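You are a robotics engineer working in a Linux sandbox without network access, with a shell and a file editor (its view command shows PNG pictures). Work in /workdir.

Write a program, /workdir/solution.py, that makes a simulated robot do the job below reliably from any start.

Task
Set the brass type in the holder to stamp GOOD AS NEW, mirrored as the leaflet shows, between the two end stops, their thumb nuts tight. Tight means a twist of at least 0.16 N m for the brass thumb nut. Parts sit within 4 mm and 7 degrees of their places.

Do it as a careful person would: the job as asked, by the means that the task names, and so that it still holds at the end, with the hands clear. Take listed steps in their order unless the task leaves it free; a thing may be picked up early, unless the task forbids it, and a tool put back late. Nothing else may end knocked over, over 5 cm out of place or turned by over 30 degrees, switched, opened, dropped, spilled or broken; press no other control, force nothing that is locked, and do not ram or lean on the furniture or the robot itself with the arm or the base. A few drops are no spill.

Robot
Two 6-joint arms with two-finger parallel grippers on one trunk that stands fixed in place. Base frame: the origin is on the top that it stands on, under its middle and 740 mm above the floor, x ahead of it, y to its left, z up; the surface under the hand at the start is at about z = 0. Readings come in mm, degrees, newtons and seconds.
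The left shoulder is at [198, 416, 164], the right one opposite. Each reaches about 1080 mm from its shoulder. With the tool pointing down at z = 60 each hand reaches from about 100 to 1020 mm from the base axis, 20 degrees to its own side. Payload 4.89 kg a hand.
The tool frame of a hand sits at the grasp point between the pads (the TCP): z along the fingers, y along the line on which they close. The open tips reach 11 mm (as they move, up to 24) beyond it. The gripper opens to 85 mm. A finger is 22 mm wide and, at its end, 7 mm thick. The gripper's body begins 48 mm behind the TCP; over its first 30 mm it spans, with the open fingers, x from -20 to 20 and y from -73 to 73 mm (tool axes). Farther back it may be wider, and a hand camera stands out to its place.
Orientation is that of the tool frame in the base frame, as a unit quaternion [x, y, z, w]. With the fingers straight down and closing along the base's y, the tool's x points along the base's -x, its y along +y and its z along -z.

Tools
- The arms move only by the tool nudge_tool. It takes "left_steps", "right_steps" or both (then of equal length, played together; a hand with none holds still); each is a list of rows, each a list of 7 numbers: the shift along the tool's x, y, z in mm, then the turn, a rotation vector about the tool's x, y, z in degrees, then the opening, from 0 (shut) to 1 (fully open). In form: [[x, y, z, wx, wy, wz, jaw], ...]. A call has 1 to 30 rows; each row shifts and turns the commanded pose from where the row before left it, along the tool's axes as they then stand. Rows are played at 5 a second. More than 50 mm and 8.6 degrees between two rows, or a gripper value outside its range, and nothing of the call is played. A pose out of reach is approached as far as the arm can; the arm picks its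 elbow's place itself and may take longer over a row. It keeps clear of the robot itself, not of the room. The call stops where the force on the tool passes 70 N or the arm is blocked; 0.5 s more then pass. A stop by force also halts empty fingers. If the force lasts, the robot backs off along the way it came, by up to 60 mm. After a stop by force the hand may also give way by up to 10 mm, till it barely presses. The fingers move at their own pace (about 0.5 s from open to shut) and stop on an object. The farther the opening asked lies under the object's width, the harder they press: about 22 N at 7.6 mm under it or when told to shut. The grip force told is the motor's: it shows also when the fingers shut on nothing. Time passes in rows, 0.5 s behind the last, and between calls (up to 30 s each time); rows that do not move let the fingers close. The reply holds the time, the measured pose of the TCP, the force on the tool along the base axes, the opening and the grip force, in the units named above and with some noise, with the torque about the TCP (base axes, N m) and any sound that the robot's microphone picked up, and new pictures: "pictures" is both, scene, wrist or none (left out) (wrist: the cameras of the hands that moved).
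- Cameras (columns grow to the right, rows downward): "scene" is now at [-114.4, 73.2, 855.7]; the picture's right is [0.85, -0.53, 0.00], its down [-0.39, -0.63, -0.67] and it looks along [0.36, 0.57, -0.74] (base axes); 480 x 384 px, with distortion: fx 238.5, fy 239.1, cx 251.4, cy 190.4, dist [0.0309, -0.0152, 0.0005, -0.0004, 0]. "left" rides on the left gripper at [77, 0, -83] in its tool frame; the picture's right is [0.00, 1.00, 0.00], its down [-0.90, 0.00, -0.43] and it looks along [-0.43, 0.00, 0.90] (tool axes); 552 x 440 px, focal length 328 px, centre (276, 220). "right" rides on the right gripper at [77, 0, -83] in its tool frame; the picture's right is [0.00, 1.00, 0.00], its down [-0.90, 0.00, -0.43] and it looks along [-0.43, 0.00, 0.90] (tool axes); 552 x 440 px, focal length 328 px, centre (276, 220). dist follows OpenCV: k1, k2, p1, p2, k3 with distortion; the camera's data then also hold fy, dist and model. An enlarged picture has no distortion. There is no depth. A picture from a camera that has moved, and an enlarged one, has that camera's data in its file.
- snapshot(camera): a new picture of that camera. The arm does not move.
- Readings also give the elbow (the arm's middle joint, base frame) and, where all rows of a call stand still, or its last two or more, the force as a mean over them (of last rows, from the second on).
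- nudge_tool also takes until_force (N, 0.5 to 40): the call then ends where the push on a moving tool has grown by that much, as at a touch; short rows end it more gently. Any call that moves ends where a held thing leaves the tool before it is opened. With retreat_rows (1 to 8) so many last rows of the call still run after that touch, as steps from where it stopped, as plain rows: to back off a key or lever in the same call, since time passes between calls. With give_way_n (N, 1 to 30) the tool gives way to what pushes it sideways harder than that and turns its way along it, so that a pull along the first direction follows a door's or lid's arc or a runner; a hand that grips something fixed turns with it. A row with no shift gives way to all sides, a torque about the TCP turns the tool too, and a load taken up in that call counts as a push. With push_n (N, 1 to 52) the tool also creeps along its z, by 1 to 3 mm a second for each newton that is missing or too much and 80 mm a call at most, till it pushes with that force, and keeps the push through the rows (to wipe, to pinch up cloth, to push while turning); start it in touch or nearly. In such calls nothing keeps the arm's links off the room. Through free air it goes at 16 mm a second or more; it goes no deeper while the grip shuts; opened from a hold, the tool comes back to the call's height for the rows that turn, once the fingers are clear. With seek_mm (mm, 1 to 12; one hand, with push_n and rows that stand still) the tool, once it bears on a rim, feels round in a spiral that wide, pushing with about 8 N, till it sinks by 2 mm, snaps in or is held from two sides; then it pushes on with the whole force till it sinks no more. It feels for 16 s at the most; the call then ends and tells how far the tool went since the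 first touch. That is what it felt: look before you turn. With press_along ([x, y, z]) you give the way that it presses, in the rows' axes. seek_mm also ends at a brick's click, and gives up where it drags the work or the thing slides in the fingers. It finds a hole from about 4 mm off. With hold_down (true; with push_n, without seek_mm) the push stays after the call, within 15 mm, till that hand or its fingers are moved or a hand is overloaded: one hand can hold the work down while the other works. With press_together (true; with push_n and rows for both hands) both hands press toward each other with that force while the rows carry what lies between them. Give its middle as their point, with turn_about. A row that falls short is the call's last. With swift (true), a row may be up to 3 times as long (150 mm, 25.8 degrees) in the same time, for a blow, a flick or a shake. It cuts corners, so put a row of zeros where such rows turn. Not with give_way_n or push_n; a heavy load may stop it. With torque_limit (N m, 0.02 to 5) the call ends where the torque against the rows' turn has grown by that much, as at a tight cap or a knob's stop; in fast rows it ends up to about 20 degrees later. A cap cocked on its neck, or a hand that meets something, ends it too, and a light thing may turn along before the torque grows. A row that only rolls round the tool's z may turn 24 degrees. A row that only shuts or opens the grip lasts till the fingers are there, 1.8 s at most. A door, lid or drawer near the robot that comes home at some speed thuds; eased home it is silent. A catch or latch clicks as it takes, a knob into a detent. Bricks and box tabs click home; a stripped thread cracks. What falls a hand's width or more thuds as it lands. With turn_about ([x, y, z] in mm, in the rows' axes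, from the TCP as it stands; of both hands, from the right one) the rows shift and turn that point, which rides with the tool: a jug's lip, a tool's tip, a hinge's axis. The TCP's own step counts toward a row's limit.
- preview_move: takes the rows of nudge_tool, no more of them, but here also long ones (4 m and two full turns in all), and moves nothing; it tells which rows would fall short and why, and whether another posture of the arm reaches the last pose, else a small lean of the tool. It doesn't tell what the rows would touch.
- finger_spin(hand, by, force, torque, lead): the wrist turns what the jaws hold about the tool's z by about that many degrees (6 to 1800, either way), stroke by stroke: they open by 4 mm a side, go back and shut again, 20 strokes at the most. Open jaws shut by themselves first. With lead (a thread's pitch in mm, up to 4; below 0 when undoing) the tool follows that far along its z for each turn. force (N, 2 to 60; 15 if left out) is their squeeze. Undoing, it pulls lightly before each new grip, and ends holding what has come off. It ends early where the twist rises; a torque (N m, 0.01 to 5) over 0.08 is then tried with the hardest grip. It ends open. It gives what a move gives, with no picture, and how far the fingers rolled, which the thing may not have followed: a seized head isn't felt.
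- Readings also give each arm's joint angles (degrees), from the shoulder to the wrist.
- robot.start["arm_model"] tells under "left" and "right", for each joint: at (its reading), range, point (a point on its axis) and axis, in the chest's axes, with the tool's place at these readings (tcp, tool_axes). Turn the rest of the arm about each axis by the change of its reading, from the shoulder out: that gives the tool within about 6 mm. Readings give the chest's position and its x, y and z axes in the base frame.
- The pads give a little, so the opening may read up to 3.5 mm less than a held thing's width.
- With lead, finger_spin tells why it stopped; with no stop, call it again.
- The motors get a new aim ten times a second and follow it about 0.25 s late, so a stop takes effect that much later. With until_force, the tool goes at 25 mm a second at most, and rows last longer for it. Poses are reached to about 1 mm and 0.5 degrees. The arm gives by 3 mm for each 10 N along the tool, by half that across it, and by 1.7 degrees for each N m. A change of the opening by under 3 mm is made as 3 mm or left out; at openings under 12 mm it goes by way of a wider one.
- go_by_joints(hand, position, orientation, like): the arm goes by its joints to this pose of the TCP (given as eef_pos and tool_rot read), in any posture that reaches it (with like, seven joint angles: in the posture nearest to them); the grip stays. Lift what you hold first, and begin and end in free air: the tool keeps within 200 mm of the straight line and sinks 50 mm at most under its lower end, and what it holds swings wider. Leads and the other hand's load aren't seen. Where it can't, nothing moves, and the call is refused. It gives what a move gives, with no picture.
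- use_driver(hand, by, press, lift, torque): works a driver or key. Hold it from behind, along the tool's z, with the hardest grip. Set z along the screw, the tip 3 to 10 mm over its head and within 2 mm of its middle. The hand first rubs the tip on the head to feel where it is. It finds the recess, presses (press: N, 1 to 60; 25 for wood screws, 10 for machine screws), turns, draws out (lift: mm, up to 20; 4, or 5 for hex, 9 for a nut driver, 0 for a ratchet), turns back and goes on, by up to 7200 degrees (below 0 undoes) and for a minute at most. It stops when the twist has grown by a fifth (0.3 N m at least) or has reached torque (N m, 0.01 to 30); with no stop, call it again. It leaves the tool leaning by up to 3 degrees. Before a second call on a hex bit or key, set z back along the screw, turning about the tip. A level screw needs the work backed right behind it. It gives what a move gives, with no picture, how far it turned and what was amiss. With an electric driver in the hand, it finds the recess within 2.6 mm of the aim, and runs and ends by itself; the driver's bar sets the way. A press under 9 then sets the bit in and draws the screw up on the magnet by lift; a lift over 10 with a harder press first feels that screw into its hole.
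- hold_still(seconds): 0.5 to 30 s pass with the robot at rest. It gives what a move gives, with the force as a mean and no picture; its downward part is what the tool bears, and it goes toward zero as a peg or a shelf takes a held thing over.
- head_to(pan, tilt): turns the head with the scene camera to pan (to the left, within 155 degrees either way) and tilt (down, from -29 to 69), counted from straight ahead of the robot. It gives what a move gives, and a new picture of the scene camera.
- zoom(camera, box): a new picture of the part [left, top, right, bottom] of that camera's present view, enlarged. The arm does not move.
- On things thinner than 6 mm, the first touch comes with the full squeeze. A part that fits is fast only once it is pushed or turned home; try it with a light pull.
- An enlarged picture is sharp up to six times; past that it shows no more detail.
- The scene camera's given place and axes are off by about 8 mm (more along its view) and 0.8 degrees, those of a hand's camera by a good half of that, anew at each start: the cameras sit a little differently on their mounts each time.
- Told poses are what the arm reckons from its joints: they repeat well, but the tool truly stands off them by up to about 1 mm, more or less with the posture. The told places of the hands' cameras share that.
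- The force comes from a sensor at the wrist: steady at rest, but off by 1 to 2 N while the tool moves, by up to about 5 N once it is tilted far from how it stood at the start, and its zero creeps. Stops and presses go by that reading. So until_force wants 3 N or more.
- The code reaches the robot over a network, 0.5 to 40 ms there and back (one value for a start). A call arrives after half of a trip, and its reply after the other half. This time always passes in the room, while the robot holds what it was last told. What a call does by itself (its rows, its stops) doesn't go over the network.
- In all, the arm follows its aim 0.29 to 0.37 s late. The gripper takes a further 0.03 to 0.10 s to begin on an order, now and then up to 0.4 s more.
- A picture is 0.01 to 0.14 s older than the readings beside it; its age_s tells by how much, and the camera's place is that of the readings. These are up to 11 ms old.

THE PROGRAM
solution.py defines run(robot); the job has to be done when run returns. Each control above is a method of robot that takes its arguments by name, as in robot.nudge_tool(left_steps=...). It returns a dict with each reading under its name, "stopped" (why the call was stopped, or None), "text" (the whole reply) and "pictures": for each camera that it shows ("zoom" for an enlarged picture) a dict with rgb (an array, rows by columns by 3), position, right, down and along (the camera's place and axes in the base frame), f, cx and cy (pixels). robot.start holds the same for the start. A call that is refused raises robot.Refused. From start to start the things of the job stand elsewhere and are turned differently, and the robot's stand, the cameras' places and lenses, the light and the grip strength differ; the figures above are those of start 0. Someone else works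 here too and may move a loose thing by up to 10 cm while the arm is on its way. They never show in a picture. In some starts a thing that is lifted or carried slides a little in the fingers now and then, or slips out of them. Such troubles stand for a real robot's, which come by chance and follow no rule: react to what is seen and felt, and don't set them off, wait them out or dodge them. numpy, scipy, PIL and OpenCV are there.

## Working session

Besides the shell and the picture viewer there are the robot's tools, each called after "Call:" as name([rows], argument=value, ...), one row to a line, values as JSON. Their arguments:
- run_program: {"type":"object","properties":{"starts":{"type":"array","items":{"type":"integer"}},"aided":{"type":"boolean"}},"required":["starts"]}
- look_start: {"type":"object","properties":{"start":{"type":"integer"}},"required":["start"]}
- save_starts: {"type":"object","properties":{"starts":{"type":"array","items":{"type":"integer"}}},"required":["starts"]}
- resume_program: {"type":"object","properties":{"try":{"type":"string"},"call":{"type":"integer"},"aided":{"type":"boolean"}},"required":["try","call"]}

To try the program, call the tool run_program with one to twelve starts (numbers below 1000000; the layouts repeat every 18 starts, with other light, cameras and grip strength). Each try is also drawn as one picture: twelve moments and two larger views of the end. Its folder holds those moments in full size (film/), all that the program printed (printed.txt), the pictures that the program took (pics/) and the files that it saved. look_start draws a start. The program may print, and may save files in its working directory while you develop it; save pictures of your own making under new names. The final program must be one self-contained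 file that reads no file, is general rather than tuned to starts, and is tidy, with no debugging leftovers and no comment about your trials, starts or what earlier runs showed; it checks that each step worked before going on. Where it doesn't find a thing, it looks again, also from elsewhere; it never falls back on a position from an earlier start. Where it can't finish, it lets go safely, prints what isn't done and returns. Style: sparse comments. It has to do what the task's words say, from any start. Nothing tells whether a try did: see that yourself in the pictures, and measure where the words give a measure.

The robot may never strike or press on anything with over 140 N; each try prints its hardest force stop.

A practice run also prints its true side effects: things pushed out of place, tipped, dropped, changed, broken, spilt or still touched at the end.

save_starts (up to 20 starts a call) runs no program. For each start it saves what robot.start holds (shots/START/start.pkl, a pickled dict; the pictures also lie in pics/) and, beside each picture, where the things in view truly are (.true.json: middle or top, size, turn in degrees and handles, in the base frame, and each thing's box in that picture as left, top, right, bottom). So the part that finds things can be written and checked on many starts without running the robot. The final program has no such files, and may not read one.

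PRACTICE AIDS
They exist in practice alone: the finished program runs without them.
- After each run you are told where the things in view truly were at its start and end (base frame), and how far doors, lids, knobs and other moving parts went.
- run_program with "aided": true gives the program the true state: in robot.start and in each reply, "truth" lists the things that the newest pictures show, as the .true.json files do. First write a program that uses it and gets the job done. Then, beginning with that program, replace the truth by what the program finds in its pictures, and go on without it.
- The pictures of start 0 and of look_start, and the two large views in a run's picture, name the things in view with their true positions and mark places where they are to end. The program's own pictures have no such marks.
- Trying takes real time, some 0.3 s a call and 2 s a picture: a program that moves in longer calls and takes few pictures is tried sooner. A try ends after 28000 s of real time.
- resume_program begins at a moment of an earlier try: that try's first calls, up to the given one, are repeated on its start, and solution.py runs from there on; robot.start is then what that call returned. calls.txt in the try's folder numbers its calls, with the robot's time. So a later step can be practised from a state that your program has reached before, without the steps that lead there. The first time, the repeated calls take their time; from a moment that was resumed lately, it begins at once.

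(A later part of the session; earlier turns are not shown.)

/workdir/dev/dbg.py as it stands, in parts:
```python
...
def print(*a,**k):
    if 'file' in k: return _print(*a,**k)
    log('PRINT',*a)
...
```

```bash
cd /workdir/dev; cat mk.sh; wc -l src/*.py; cat src/i_job.py
```

```text
#!/bin/sh
cd /workdir/dev; if [ "$1" = final ]; then cat src/*.py > ../solution.py; else cat src/*.py dbg.py $1 > ../solution.py; fi; python3 -m py_compile ../solution.py; wc -l ../solution.py
    78 src/a_base.py
   263 src/b_view.py
   251 src/c_arm.py
    85 src/d_holder.py
    78 src/e_calib.py
   371 src/f_parts.py
    82 src/f_search.py
   235 src/g_plan.py
   238 src/h_bench.py
   463 src/i_job.py
  2144 total


# ---------------------------------------------------------------- the job

NUT_PITCH, NUT_TORQUE = 1.0, 0.25
STEP_SECONDS = 1500


class Job:
    def __init__(self, robot):
        self.robot = robot
        self.bench = Bench(robot)
        self.planner = Planner(self.bench)
        self.steps = leaflet_steps()
        self.holders = {}
        self.held, self.grip_width = None, 0.0
        self.lost, self.doubted = [], None
        self.visits = 0

    @property
    def arm(self):
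        return self.bench.arm

    @property
    def holder(self):
        """The holder as the present arm and posture last saw it."""
        return self.holders.get((self.arm.side, self.arm.flipped), self.bench.holder)

    @property
    def to_do(self):
        return [place for place in self.steps if place not in self.bench.placed]

    def missing(self):
        """The kinds of which fewer parts are known than are still needed."""
        needed = [place.kind for place in self.to_do]
        known = [p.kind for p in self.bench.parts if p.sure] + ([self.held.kind] if self.held else [])
        return sorted({kind for kind in needed if known.count(kind) < needed.count(kind)})

    def find_lost(self):
        """One part of a pair can be taken for the other, so the count is checked."""
        while self.lost:
            kind, near = self.lost.pop()
            if self.bench.search(kind, near) and kind in self.missing():
                self.bench.search(kind, near)

    def in_the_way(self, place):
        """The place of a part of another kind that has fallen into the channel, or None."""
        kinds = {p.kind for p in self.bench.parts if p.fallen and self.bench.on_holder(p.pose.p, -14)} - {place.kind}
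        return next((other for other in self.to_do if other.kind in kinds), None)

    def choose(self, kind):
        """The parts of that kind that are surest."""
        bench = self.bench
        if not bench.candidates(kind):
            bench.survey([kind], STATIONS + FAR_STATIONS)
        if not bench.candidates(kind) and not bench.search(kind, bench.holder.p):
            raise Failed(f"no {kind} was found")
        first, *rest = bench.candidates(kind)
        return [first] + [p for p in rest[:1] if p.sure and not first.fallen]

    def hiding(self, part):
        near = [p for p in self.bench.set_parts() if apart(p, part) < 80]
        return holder_boxes(self.holder) + [Box(p.pose, p.size - 0.5) for p in near]

    def glance(self, part):
        """The part as it is seen now from above it, or None."""
        bench = self.bench
        if part.fallen:
            view, boxes = self.arm.zoom_on(part.pose.p, 80), self.hiding(part)
            fits = (p.fitted(view, (3, 3, 0.5, 0, 0, 5), boxes=boxes) for p in [part] + part.rivals)
            return next((bench.add(seen) for seen in fits if seen.score > 0.3), None)
        for span in (105, 330):
            found = bench.notice(self.arm.zoom_on(part.pose.p, span), [part])
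            found = [p for p in found if p.kind == part.kind and p.clear]
            if found:
                seen = min(found, key=lambda p: apart(p, part))
                seen.eyes = seen.eyes + part.eyes
                return seen
        return None

    def look_at(self, part):
        """The part as it lies now, or None. Where there is doubt, it is looked at from all sides."""
        bench = self.bench
        bench.parts.remove(part)
        seen = self.glance(part)
        if seen:
            near = apart(seen, part) < (8 if self.arm.flipped else 4)
            agrees = seen.face_up or (near and (part.fallen or abs(seen.height - part.height) < 1))
            doubt = part is self.doubted or not agrees
        else:
            doubt = part.sure
        point = (seen or part).pose.p
        located = doubt and bench.identify(bench.look_round(point), part.kind, point)
        if located:
            other_way_up = part.kind == "nut" and located.pose.R[:, 2] @ part.pose.R[:, 2] < -0.5
            return bench.add(located.reversed() if other_way_up else located)
        if not seen:
            bench.rejected.append(part)
            self.lost = [(part.kind, part.pose.p)] if part.sure else []
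        return seen

    def plan(self, parts, place):
        try:
            return self.planner.plan(parts, place)
        except Failed:
            self.planner.barred.clear()
            if parts[0].fallen:
                self.bench.parts.remove(parts[0])
                self.lost = [(place.kind, parts[0].pose.p)]
            else:
                for station in STATIONS:
                    self.bench.look_over(station)
            raise

    def way_to(self, plan):
        """The path to above the part, if the robot allows the whole plan."""
        arm, pick = self.arm, plan.grip.pick
        if abs(arm.width - plan.grip.opening) > 4:
            arm.set_opening(plan.grip.opening)
        path = arm.find_path(above(pick), then=[pick])
        onward = path and arm.path(plan.drop, start=above(pick))
        if onward and arm.allows(path + onward):
            return path
        self.planner.bar(arm, plan.drop if path else pick)
        return None

    def approach(self, place):
        """Brings a hand above a part for the place. Returns the plan and the part, or None to plan anew.
        A grip that is come to again and again without being taken is given up for another."""
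        plan, part = self.plan(self.choose(place.kind), place)
        self.bench.use(plan.arm, plan.flipped)
        arm, path = self.arm, self.way_to(plan)
        if not path:
            return None
        self.visits += 1
        if self.visits % 5 == 0 or not arm.arrives(path):
            self.planner.bar(arm, plan.grip.pick)
            return None
        part = self.look_at(part)
        if part is None:
            return None
        plan, part = self.plan([part], place)
        there = arm.pose.inv() * above(plan.grip.pick)
        if (plan.arm, plan.flipped) != (arm, arm.flipped) or norm(there.p) > 20 or np.trace(there.R) < 2.6:
            return None
        return (plan, part) if self.way_to(plan) else None

    def take(self, grip):
        arm, part, pick = self.arm, grip.part, grip.pick
        arm.jaw = grip.opening / 85
        arm.move(pick.shifted(UP * (part.height + 6)))
        seen = part.fitted(arm.zoom_on(part.pose.p, 60), (2, 2, 0.6, 0, 0, 3), boxes=self.hiding(part))
        if seen.score < 0.25:
            raise Failed(f"the {part.kind} has been moved")
        shift = (seen.pose.p - part.pose.p) * [1, 1, 0]
        pick = pick.shifted(shift)
        if norm(shift) > 1:
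            arm.move(pick.shifted(UP * (part.height + 3)), settle=1)
        touched = arm.move(pick, step=5, until_force=6)
        if not touched and norm(arm.pose.p - pick.p) > 1.3:
            touched = arm.move(pick, until_force=6)
        short = arm.pose.p - pick.p
        if norm(short[:2]) > 1.8 or abs(short[2]) > (3 if touched else 1.8):
            self.planner.bar(arm, pick)
            raise Failed(f"the fingers do not get round the {part.kind}")
        if touched:
            arm.move(arm.pose.shifted(UP * 0.8))
        arm.set_opening(0)
        if not grip.width - 4 < arm.width < grip.width + (1.5 if part.upright else 3):
            arm.set_opening(max(grip.opening, arm.width + 6))
            self.planner.bar(arm, pick)
            raise Failed(f"the grip on the {part.kind} is wrong")
        self.held = part.moved(Pose(arm.pose.inv()(part.pose.p + shift) * [1, 0, 1], grip.held.pose.R))
        self.grip_width = arm.width

    def carry(self, motion, *args, **options):
        """Makes a motion and checks that the part is still in the fingers."""
        try:
            return motion(*args, **options)
        finally:
            if self.held and self.arm.width < self.grip_width - 3:
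                part, self.held = self.held, None
                self.lost.append((part.kind, self.arm.pose(part.pose.p)))
                raise Failed(f"the {part.kind} slipped out of the fingers")

    def carry_to(self, goal):
        self.carry(self.arm.travel, goal, via=self.bench.lane(self.arm.pose.p, goal.p))

    def release(self):
        self.held = None
        self.arm.set_opening(self.grip_width + 9)

    def put_down(self, drop=None, place=None):
        """Stands the held part on the bench, once a new picture shows the spot free."""
        arm, held, planner = self.arm, self.held, self.planner
        hand = arm, arm.flipped
        for _ in range(6):
            drop = drop or (place and planner.useful_drop(hand, held, place)) or planner.plain_drop(hand, held)
            if drop is None:
                break
            spot = drop(held.pose.p) * [1, 1, 0]
            lookout = looking_down_on(spot, yaw_tilt(drop.R)[0])
            if arm.find_path(lookout, then=[above(drop), drop]):
                self.carry_to(lookout)
                view = arm.snap()
                view.held = [held.box]
                self.bench.notice(view)
                if self.bench.bare(spot):
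                    self.carry(arm.travel, drop.shifted(UP * 12))
                    self.carry(arm.move, drop.shifted(-UP * 5), step=1.2, until_force=4)
                    part = self.bench.add(held.moved(arm.pose * held.pose).settled())
                    self.doubted = None if part.upright else part
                    self.release()
                    arm.move(above(arm.pose))
                    return
            planner.bar(arm, drop)
            drop = None
        raise Failed(f"there is no free spot for the {held.kind}")

    def refit_holder(self, view, hiding):
        holder = self.holder
        boxes = holder_boxes(holder) + hiding + [Box(holder * p.pose, p.size) for p in self.bench.placed]
        edges = in_sight(view, holder_edges(), holder, boxes)
        off_stud = abs(edges.points[:, 0]) > 5
        end_in_sight = (off_stud & (abs(edges.tangents[:, 0]) > 0.7)).sum() >= 12
        sight = (view, edges.where(off_stud | end_in_sight), lambda x: (adjusted(holder, x), None))
        x, share = None, 0.0
        for most, better_by in ((2.5, 0.0), (7, 0.15)):
            span = np.arange(-most, most + 0.1, 0.5)
            shifts = grid(span, span if end_in_sight else [0], [0])
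            score = edge_score(view, edges.where(off_stud), holder, shifts @ holder.R.T, 0.5)
            first = np.r_[shifts[(score - 0.01 * abs(shifts[:, 1])).argmax()], 0]
            fit = fit_edges([sight], first, [2, 1.5 if end_in_sight else 0.01, 0.7, 0.4], (1.5, 1.2, 0.8, 0.6))
            if fit[1] > share + better_by:
                x, share = fit
        if share < 0.35:
            raise Failed("the holder is not clearly seen")
        if share > 0.7:
            self.holders[self.arm.side, self.arm.flipped] = adjusted(holder, x).at_height(0)

    def refit_held(self, view):
        """Allows for the part having slid in the fingers."""
        part = self.held.moved(view.tool * self.held.pose)
        seen = part.fitted(view, (2.5, 0.3, 1.5, 0.3, 5, 0.5), frame=view.tool.R)
        if seen.score < 0.45:
            starts = [part.moved(part.pose.shifted(view.tool.R @ s)) for s in grid([0, 3], [0], [-3, 0, 3, 6, 9])]
            fits = [p.fitted(view, (2.5, 0.3, 1.5, 0.3, 8, 0.5), frame=view.tool.R) for p in starts]
            seen = max(fits + [seen], key=lambda p: p.score - 0.06 * apart(p, part))
        if seen.score < 0.25:
            raise Failed(f"the {part.kind} is not clearly seen in the fingers")
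        self.held = seen.moved(view.tool.inv() * seen.pose)
        if part.kind == "stop" and seen.reversed().fitted(view, frame=view.tool.R).score > seen.score + 0.1:
            self.held = self.held.reversed()
            raise Failed("the stop has its hole at the other end")
        return seen

    def aim(self, place, drop):
        """Looks at the held part and the holder together. Returns the tool's pose that sets it, and where it looked."""
        arm = self.arm
        inward = drop.R[:, 0] @ (self.holder([0, np.sign(place.pose.p[1]) * STUD_Y, 0]) - drop.p)
        lookout = drop.shifted(UP * 34 - drop.R[:, 0] * (0 if place.kind in LINE else 28 - inward))
        if not arm.find_path(lookout):
            lookout = drop.shifted(UP * 34)
        if norm(arm.pose.p[:2] - lookout.p[:2]) > 50:
            self.carry_to(lookout)
        else:
            self.carry(arm.travel, lookout)
        view = arm.zoom_on(arm.pose([12, 0, 35]), 95)
        seen = self.refit_held(view)
        self.refit_holder(view, [seen.box])
        goal = self.holder * place.pose
        goal = goal * Pose(R=rz(90 * round(wrap(seen.pose.yaw - goal.yaw) / 90)))
        return goal * self.held.pose.inv(), lookout

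    def lower(self, tool, rise):
        """Brings the part from that far above the pose down until it bears. Returns how much too high it stands."""
        arm, held = self.arm, self.held
        if room(tool, self.grip_width - 3, self.bench.obstacles(held.moved(tool * held.pose))) < -0.5:
            raise Failed(f"the {held.kind} sits askew in the fingers")
        self.carry(arm.move, tool.shifted(UP * (rise + 8)), settle=1)
        self.carry(arm.move, tool.shifted(UP * (rise + 2)))
        if norm((arm.pose.p - tool.p)[:2]) > 2:
            self.planner.bar(arm, tool)
            raise Failed(f"the {arm.side} arm does not reach the place of the {held.kind}")
        if rise < 10 or not self.carry(arm.move, tool.shifted(UP * 2.5), step=2, settle=1, until_force=11):
            self.carry(arm.move, tool.shifted(-UP * 4), step=0.8, until_force=4)
        return arm.pose.p[2] - tool.p[2]

    def seek(self):
        self.carry(self.arm.play, [self.arm.pose], push_n=9, seek_mm=3)

    def caught(self):
        """Whether the held part resists a light pull."""
        self.arm.rest()
        return bool(self.carry(self.arm.move, self.arm.pose.shifted(UP * 10), step=1.5, until_force=12))

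    def set_block(self, place, drop):
        arm = self.arm
        for attempt in range(3):
            tool, lookout = self.aim(place, drop)
            along = self.holder.R[:, 1]
            gap = 2.5 + attempt if place.kind in LINE else 0.3 * np.sign(place.pose.p[1])
            if self.lower(tool.shifted(along * gap), 23) > 2.5 and place.kind == "stop":
                self.seek()
            if arm.pose.p[2] < tool.p[2] + 2.5:
                break
        else:
            self.lost = [(kind, self.holder(place.pose.p)) for kind in self.missing()]
            raise Failed(f"the {place.kind} does not go down into its place")
        if place.kind in LINE:
            home = tool.shifted(-along * (0.7 if place.kind == LINE[-1] else 0.0))
            self.carry(arm.move, home.at_height(arm.pose.p[2] + 0.5), step=1, until_force=4)
        self.release()
        arm.move(arm.pose.shifted(UP * 25), settle=0)
        self.check(place, lookout)

    def set_nut(self, place, drop):
        for _ in range(3):
            tool, lookout = self.aim(place, drop)
            on_thread = tool.shifted(UP * 6)
            if self.lower(on_thread, 6) > 2.2:
                self.seek()
            high = self.arm.pose.p[2] - on_thread.p[2]
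            if high < -2.5 and not self.caught():
                self.held = self.held.reversed()
                raise Failed("the nut does not take the thread this way up")
            if high < 3:
                return self.tighten(place, lookout)
        raise Failed("the nut does not go on its stud")

    def tighten(self, place, lookout, regripped=False):
        arm, self.held = self.arm, None
        for _ in range(4):
            reply = self.robot.finger_spin(hand=arm.side, by=1800, force=20, torque=NUT_TORQUE, lead=NUT_PITCH)
            stopped = arm.read(reply)["stopped"] or ""
            if stopped:
                break
        arm.set_opening(33)
        arm.move(arm.pose.shifted(UP * 25), settle=0)
        self.check(place, lookout)
        if "rose to the torque" not in stopped:
            nut = place.moved(self.holder * place.pose)
            off_thread = regripped and (not stopped or "shut on nothing" in stopped)
            self.bench.add(nut.reversed() if off_thread else nut)
            raise Failed("the nut does not get tight")

    def seated(self, place, view):
        part = place.moved(self.holder * place.pose)
        boxes = [Box(self.holder * p.pose, p.size - 0.5) for p in self.bench.placed if p is not place]
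        boxes += holder_boxes(self.holder)
        seen = part.fitted(view, (1, 3, 1, 0, 0, 3), frame=self.holder.R, boxes=boxes)
        return seen.score > 0.35 and self.in_place(seen, place)

    def in_place(self, part, place):
        offs = [(self.holder * place.pose).inv() * pose for pose in part.twins()]
        most = 20 if place.kind == "nut" else 5
        return any(norm(off.p) < 3.0 and off.R[2, 2] > LEVEL and abs(off.yaw) < most for off in offs)

    def check(self, place, lookout):
        arm, point = self.arm, self.holder(place.pose.p)
        arm.jaw = 33 / 85
        arm.travel(lookout)
        if self.seated(place, arm.zoom_on(point, 80)):
            return
        views = self.bench.look_round(point)
        if 2 * sum(self.seated(place, view) for view in views) > len(views):
            return
        found = self.bench.identify(views, place.kind, point)
        if found is None:
            self.lost = [(place.kind, point)]
        elif self.in_place(found, place):
            return
        else:
            self.bench.add(found)
        raise Failed(f"the {place.kind} is not in its place")

    def attempt(self, place):
        """One go at the step, or at what is in its way. Says whether the step is then done."""
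        self.find_lost()
        other = self.in_the_way(place)
        plan, part = self.approach(other or place) or (None, None)
        if plan is None:
            return False
        self.doubted, self.visits = part, 0
        self.take(plan.grip)
        self.bench.parts.remove(part)
        final = plan.final and not other
        if final and place.kind == "nut" and norm((self.holder(place.pose.p) - part.pose.p)[:2]) < 7:
            self.tighten(place, above(self.arm.pose), regripped=True)
            return True
        self.carry(self.arm.rise, above(self.arm.pose).p[2])
        if final:
            (self.set_nut if place.kind == "nut" else self.set_block)(place, plan.drop)
        else:
            self.put_down(None if plan.final else plan.drop, other or place)
        return final

    def free_hand(self):
        """Lifts the hand clear, and stands what it holds on the bench."""
        self.carry(self.arm.rise, CARRY_Z)
        if self.held:
            self.put_down()

    def do_step(self, place):
        troubles, deadline = 0, self.arm.time + STEP_SECONDS
        for _ in range(120):
            try:
                self.free_hand()
                if self.attempt(place):
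                    return
            except (Failed, self.robot.Refused) as trouble:
                print(trouble)
                troubles += 1
                if troubles % 10 == 0:
                    self.planner.barred.clear()
                if troubles > 20 or self.arm.time > deadline:
                    break
        raise Failed(f"the {place.kind} could not be set")

    def inspect(self):
        """Looks along the finished line. Returns the letters and nuts that are not seen in their places."""
        unseen = [p for p in self.steps if p.kind in LETTERS or p.kind == "nut"]
        for y, x in itertools.product((70, -70), (0, 30)):
            lookout = overhead(*self.holder([x, y, 0])[:2], 260)
            if any(p.pose.p[1] * y >= 0 for p in unseen) and self.bench.look_from(lookout):
                for view in (self.arm.zoom_on(self.holder([0, y + s, 40]), 90) for s in (-40, 40)):
                    self.refit_holder(view, [])
                    unseen = [p for p in unseen if not self.seated(p, view)]
        return unseen

    def work(self):
        bench = self.bench
        for arm in bench.arms:
            arm.rise(HIGH_Z)
        bench.find_holder()
        bench.survey([p.kind for p in self.steps], STATIONS)
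        for place in self.steps:
            self.do_step(place)
            bench.placed.append(place)
            self.planner.barred.clear()
        for place in self.inspect():
            print(f"the last look does not show the {place.kind} in its place")

    def give_up(self, trouble):
        print(f"{trouble}; not set:", ", ".join(place.kind for place in self.to_do) or "nothing")
        for _ in range(3):
            try:
                self.free_hand()
                break
            except (Failed, self.robot.Refused) as more:
                print(more)
        if self.held:
            self.arm.move(self.arm.pose.at_height(15), step=3, until_force=5)
            self.release()
        self.arm.rise(CARRY_Z + 50)


def run(robot):
    job = Job(robot)
    try:
        job.work()
    except (Failed, robot.Refused) as trouble:
        job.give_up(trouble)
```

```bash
cd /workdir/dev; cat /workdir/solution.py | head -40
```

```text
import numpy as np
def run(robot):
    r=robot.start
    side='right' if r['right_grip_width']<40 and abs(r['right_eef_pos'][2])<100 else 'left'
    def show(r): print(round(r['t']),r[side+'_eef_pos'],r[side+'_contact_force'],r[side+'_ft_torque'],r[side+'_grip_width'],r[side+'_joint angles'][-1],r['stopped'] if 'stopped' in r else '','|',[l for l in r.get('text','').splitlines() if 'roll' in l or 'stroke' in l])
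    show(r)
    for i in range(4):
        r=robot.finger_spin(hand=side,by=1800,force=20,torque=0.25,lead=1.0); show(r)
        if r['stopped']: break
    print(r['text'])
```

```bash
cd /workdir; cat > solution.py <<'E'
import numpy as np
def run(robot):
    r=robot.start
    side='right' if r['right_grip_width']<40 and abs(r['right_eef_pos'][2])<100 else 'left'
    def show(r): print(round(r['t']),r[side+'_eef_pos'],r[side+'_contact_force'],r[side+'_ft_torque'],r[side+'_grip_width'],r[side+'_joint angles'][-1],r['stopped'] if 'stopped' in r else '','|',[l for l in r.get('text','').splitlines() if 'roll' in l or 'stroke' in l])
    show(r)
    r=robot.nudge_tool(**{side+'_steps':[[0,0,-2,0,0,0,r[side+'_grip_width']/85],[0,0,0,0,0,0,r[side+'_grip_width']/85]]}); show(r)
    for i in range(4):
        r=robot.finger_spin(hand=side,by=1800,force=20,torque=0.25,lead=1.0); show(r)
        if r['stopped']: break
    print(r['text'])
E
```

```text
(no output)
```

Call:
resume_program(try="042_start163", call=603)

```text
start 163: the program ran to its end; ended at 986 s after 2 calls; force stops 0; side effects: none; picture: runs/045_start163/film.png
truly, at the start (base frame, mm): letter g type middle [321.0, 410.0, 20.0], turned -78.0 degrees; letter o type middle [193.0, -152.0, 20.0], turned -84.0 degrees; letter o type middle [363.0, 474.0, 20.0], turned -78.0 degrees; letter d type middle [260.0, -104.0, 20.0], turned -66.0 degrees; letter s type middle [301.0, -140.0, 20.0], turned -84.0 degrees; letter n type middle [282.0, 406.0, 20.0], turned -82.0 degrees; letter e type middle [247.0, -146.0, 20.0], turned -84.0 degrees; letter w type middle [310.0, 463.0, 20.0], turned -78.0 degrees; black end stop middle [453.0, -13.0, 6.0], turned 9.0 degrees;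 black end stop middle [401.0, 225.0, 6.0], turned 116.0 degrees; brass thumb nut middle [448.0, 104.0, 6.0], turned -82.0 degrees; brass thumb nut middle [391.0, 74.0, 6.0], turned 97.0 degrees; leaflet middle [607.0, 228.0, 133.0], turned -93.0 degrees; letter l type middle [348.0, -80.0, 20.0], turned -84.0 degrees; type board middle [342.0, 442.0, 6.0], turned -78.0 degrees; dark heel lift middle [369.0, -244.0, 5.0], turned -80.0 degrees
truly, at the end (base frame, mm): letter g type middle [309.0, 65.0, 34.0], turned -90.0 degrees; letter o type middle [309.0, 104.0, 34.0], turned -90.0 degrees; letter o type middle [309.0, 84.0, 34.0], turned 90.0 degrees; letter d type middle [309.0, 123.0, 34.0], turned -90.0 degrees; letter n type middle [309.0, 196.0, 34.0], turned -90.0 degrees; letter e type middle [309.0, 211.0, 34.0], turned -90.0 degrees; letter w type middle [309.0, 231.0, 34.0], turned -90.0 degrees; black end stop middle [309.0, 30.0, 28.0], turned -90.0 degrees; black end stop middle [309.0, 271.0, 28.0], turned 90.0 degrees; brass thumb nut middle [309.0, 283.0, 38.0], turned -23.0 degrees; brass thumb nut middle [309.0, 17.0, 38.0], turned -176.0 degrees; type board middle [342.0, 442.0, 6.0], turned -78.0 degrees; leaflet middle [607.0, 228.0, 133.0], turned -93.0 degrees; letter l type middle [348.0, -80.0, 20.0], turned -84.0 degrees; black rubber heel tip middle [459.0, -329.0, 5.0], turned -90.0 degrees; pale heel lift middle [369.0, -329.0, 5.0], turned -88.0 degrees
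940 [310.0, 283.6, 58.6] [0.5, -0.4, 0.7] [0.07, 0.07, 0.0] 34.8 -149.1 None | ['fingers rolled: 900.0', 'strokes: 6']
942 [310.0, 283.7, 61.2] [0.2, -0.7, -0.1] [0.1, 0.02, -0.01] 34.8 -149.0 None | []
986 [309.0, 283.8, 60.2] [-0.2, -0.5, -0.2] [0.08, -0.02, -0.01] 34.1 117.6 the twist at the wrist rose to the torque asked for | ['fingers rolled: 241.0', 'strokes: 6']
t: 986.1
left_eef_pos: [309.0, 283.8, 60.2]
left_tool_rot: [0.851, -0.525, -0.003, -0.002]
left_contact_force: [-0.2, -0.5, -0.2]
left_mean force: [0.03, -0.54, 0.01]
left_ft_torque: [0.08, -0.02, -0.01]
left_grip_width: 34.1
left_finger_force: 0.1
left_joint angles: [0.9, -19.0, 0.0, 151.2, 131.9, 90.4, 117.6]
left_elbow: [-79.2, 415.0, 566.0]
right_eef_pos: [420.7, -329.5, 399.1]
right_tool_rot: [-0.002, 1.0, 0.0, 0.0]
right_contact_force: [-0.4, -0.7, -0.2]
right_mean force: [-0.3, -0.78, -0.25]
right_ft_torque: [0.09, -0.04, 0.0]
right_grip_width: 33.1
right_finger_force: 0.0
right_joint angles: [-7.1, -18.9, 0.0, 97.9, 79.0, 90.0, -7.3]
right_elbow: [-75.9, -396.0, 566.0]
chest position: [0.0, -0.1, 164.1]
chest axes: [[1.0, 0.0, 0.0], [0.0, 1.0, 0.0], [0.0, 0.0, 1.0]]
head pan, tilt: [20.7, 65.0]
fingers rolled: 241.0
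strokes: 6
stopped: the twist at the wrist rose to the torque asked for
```

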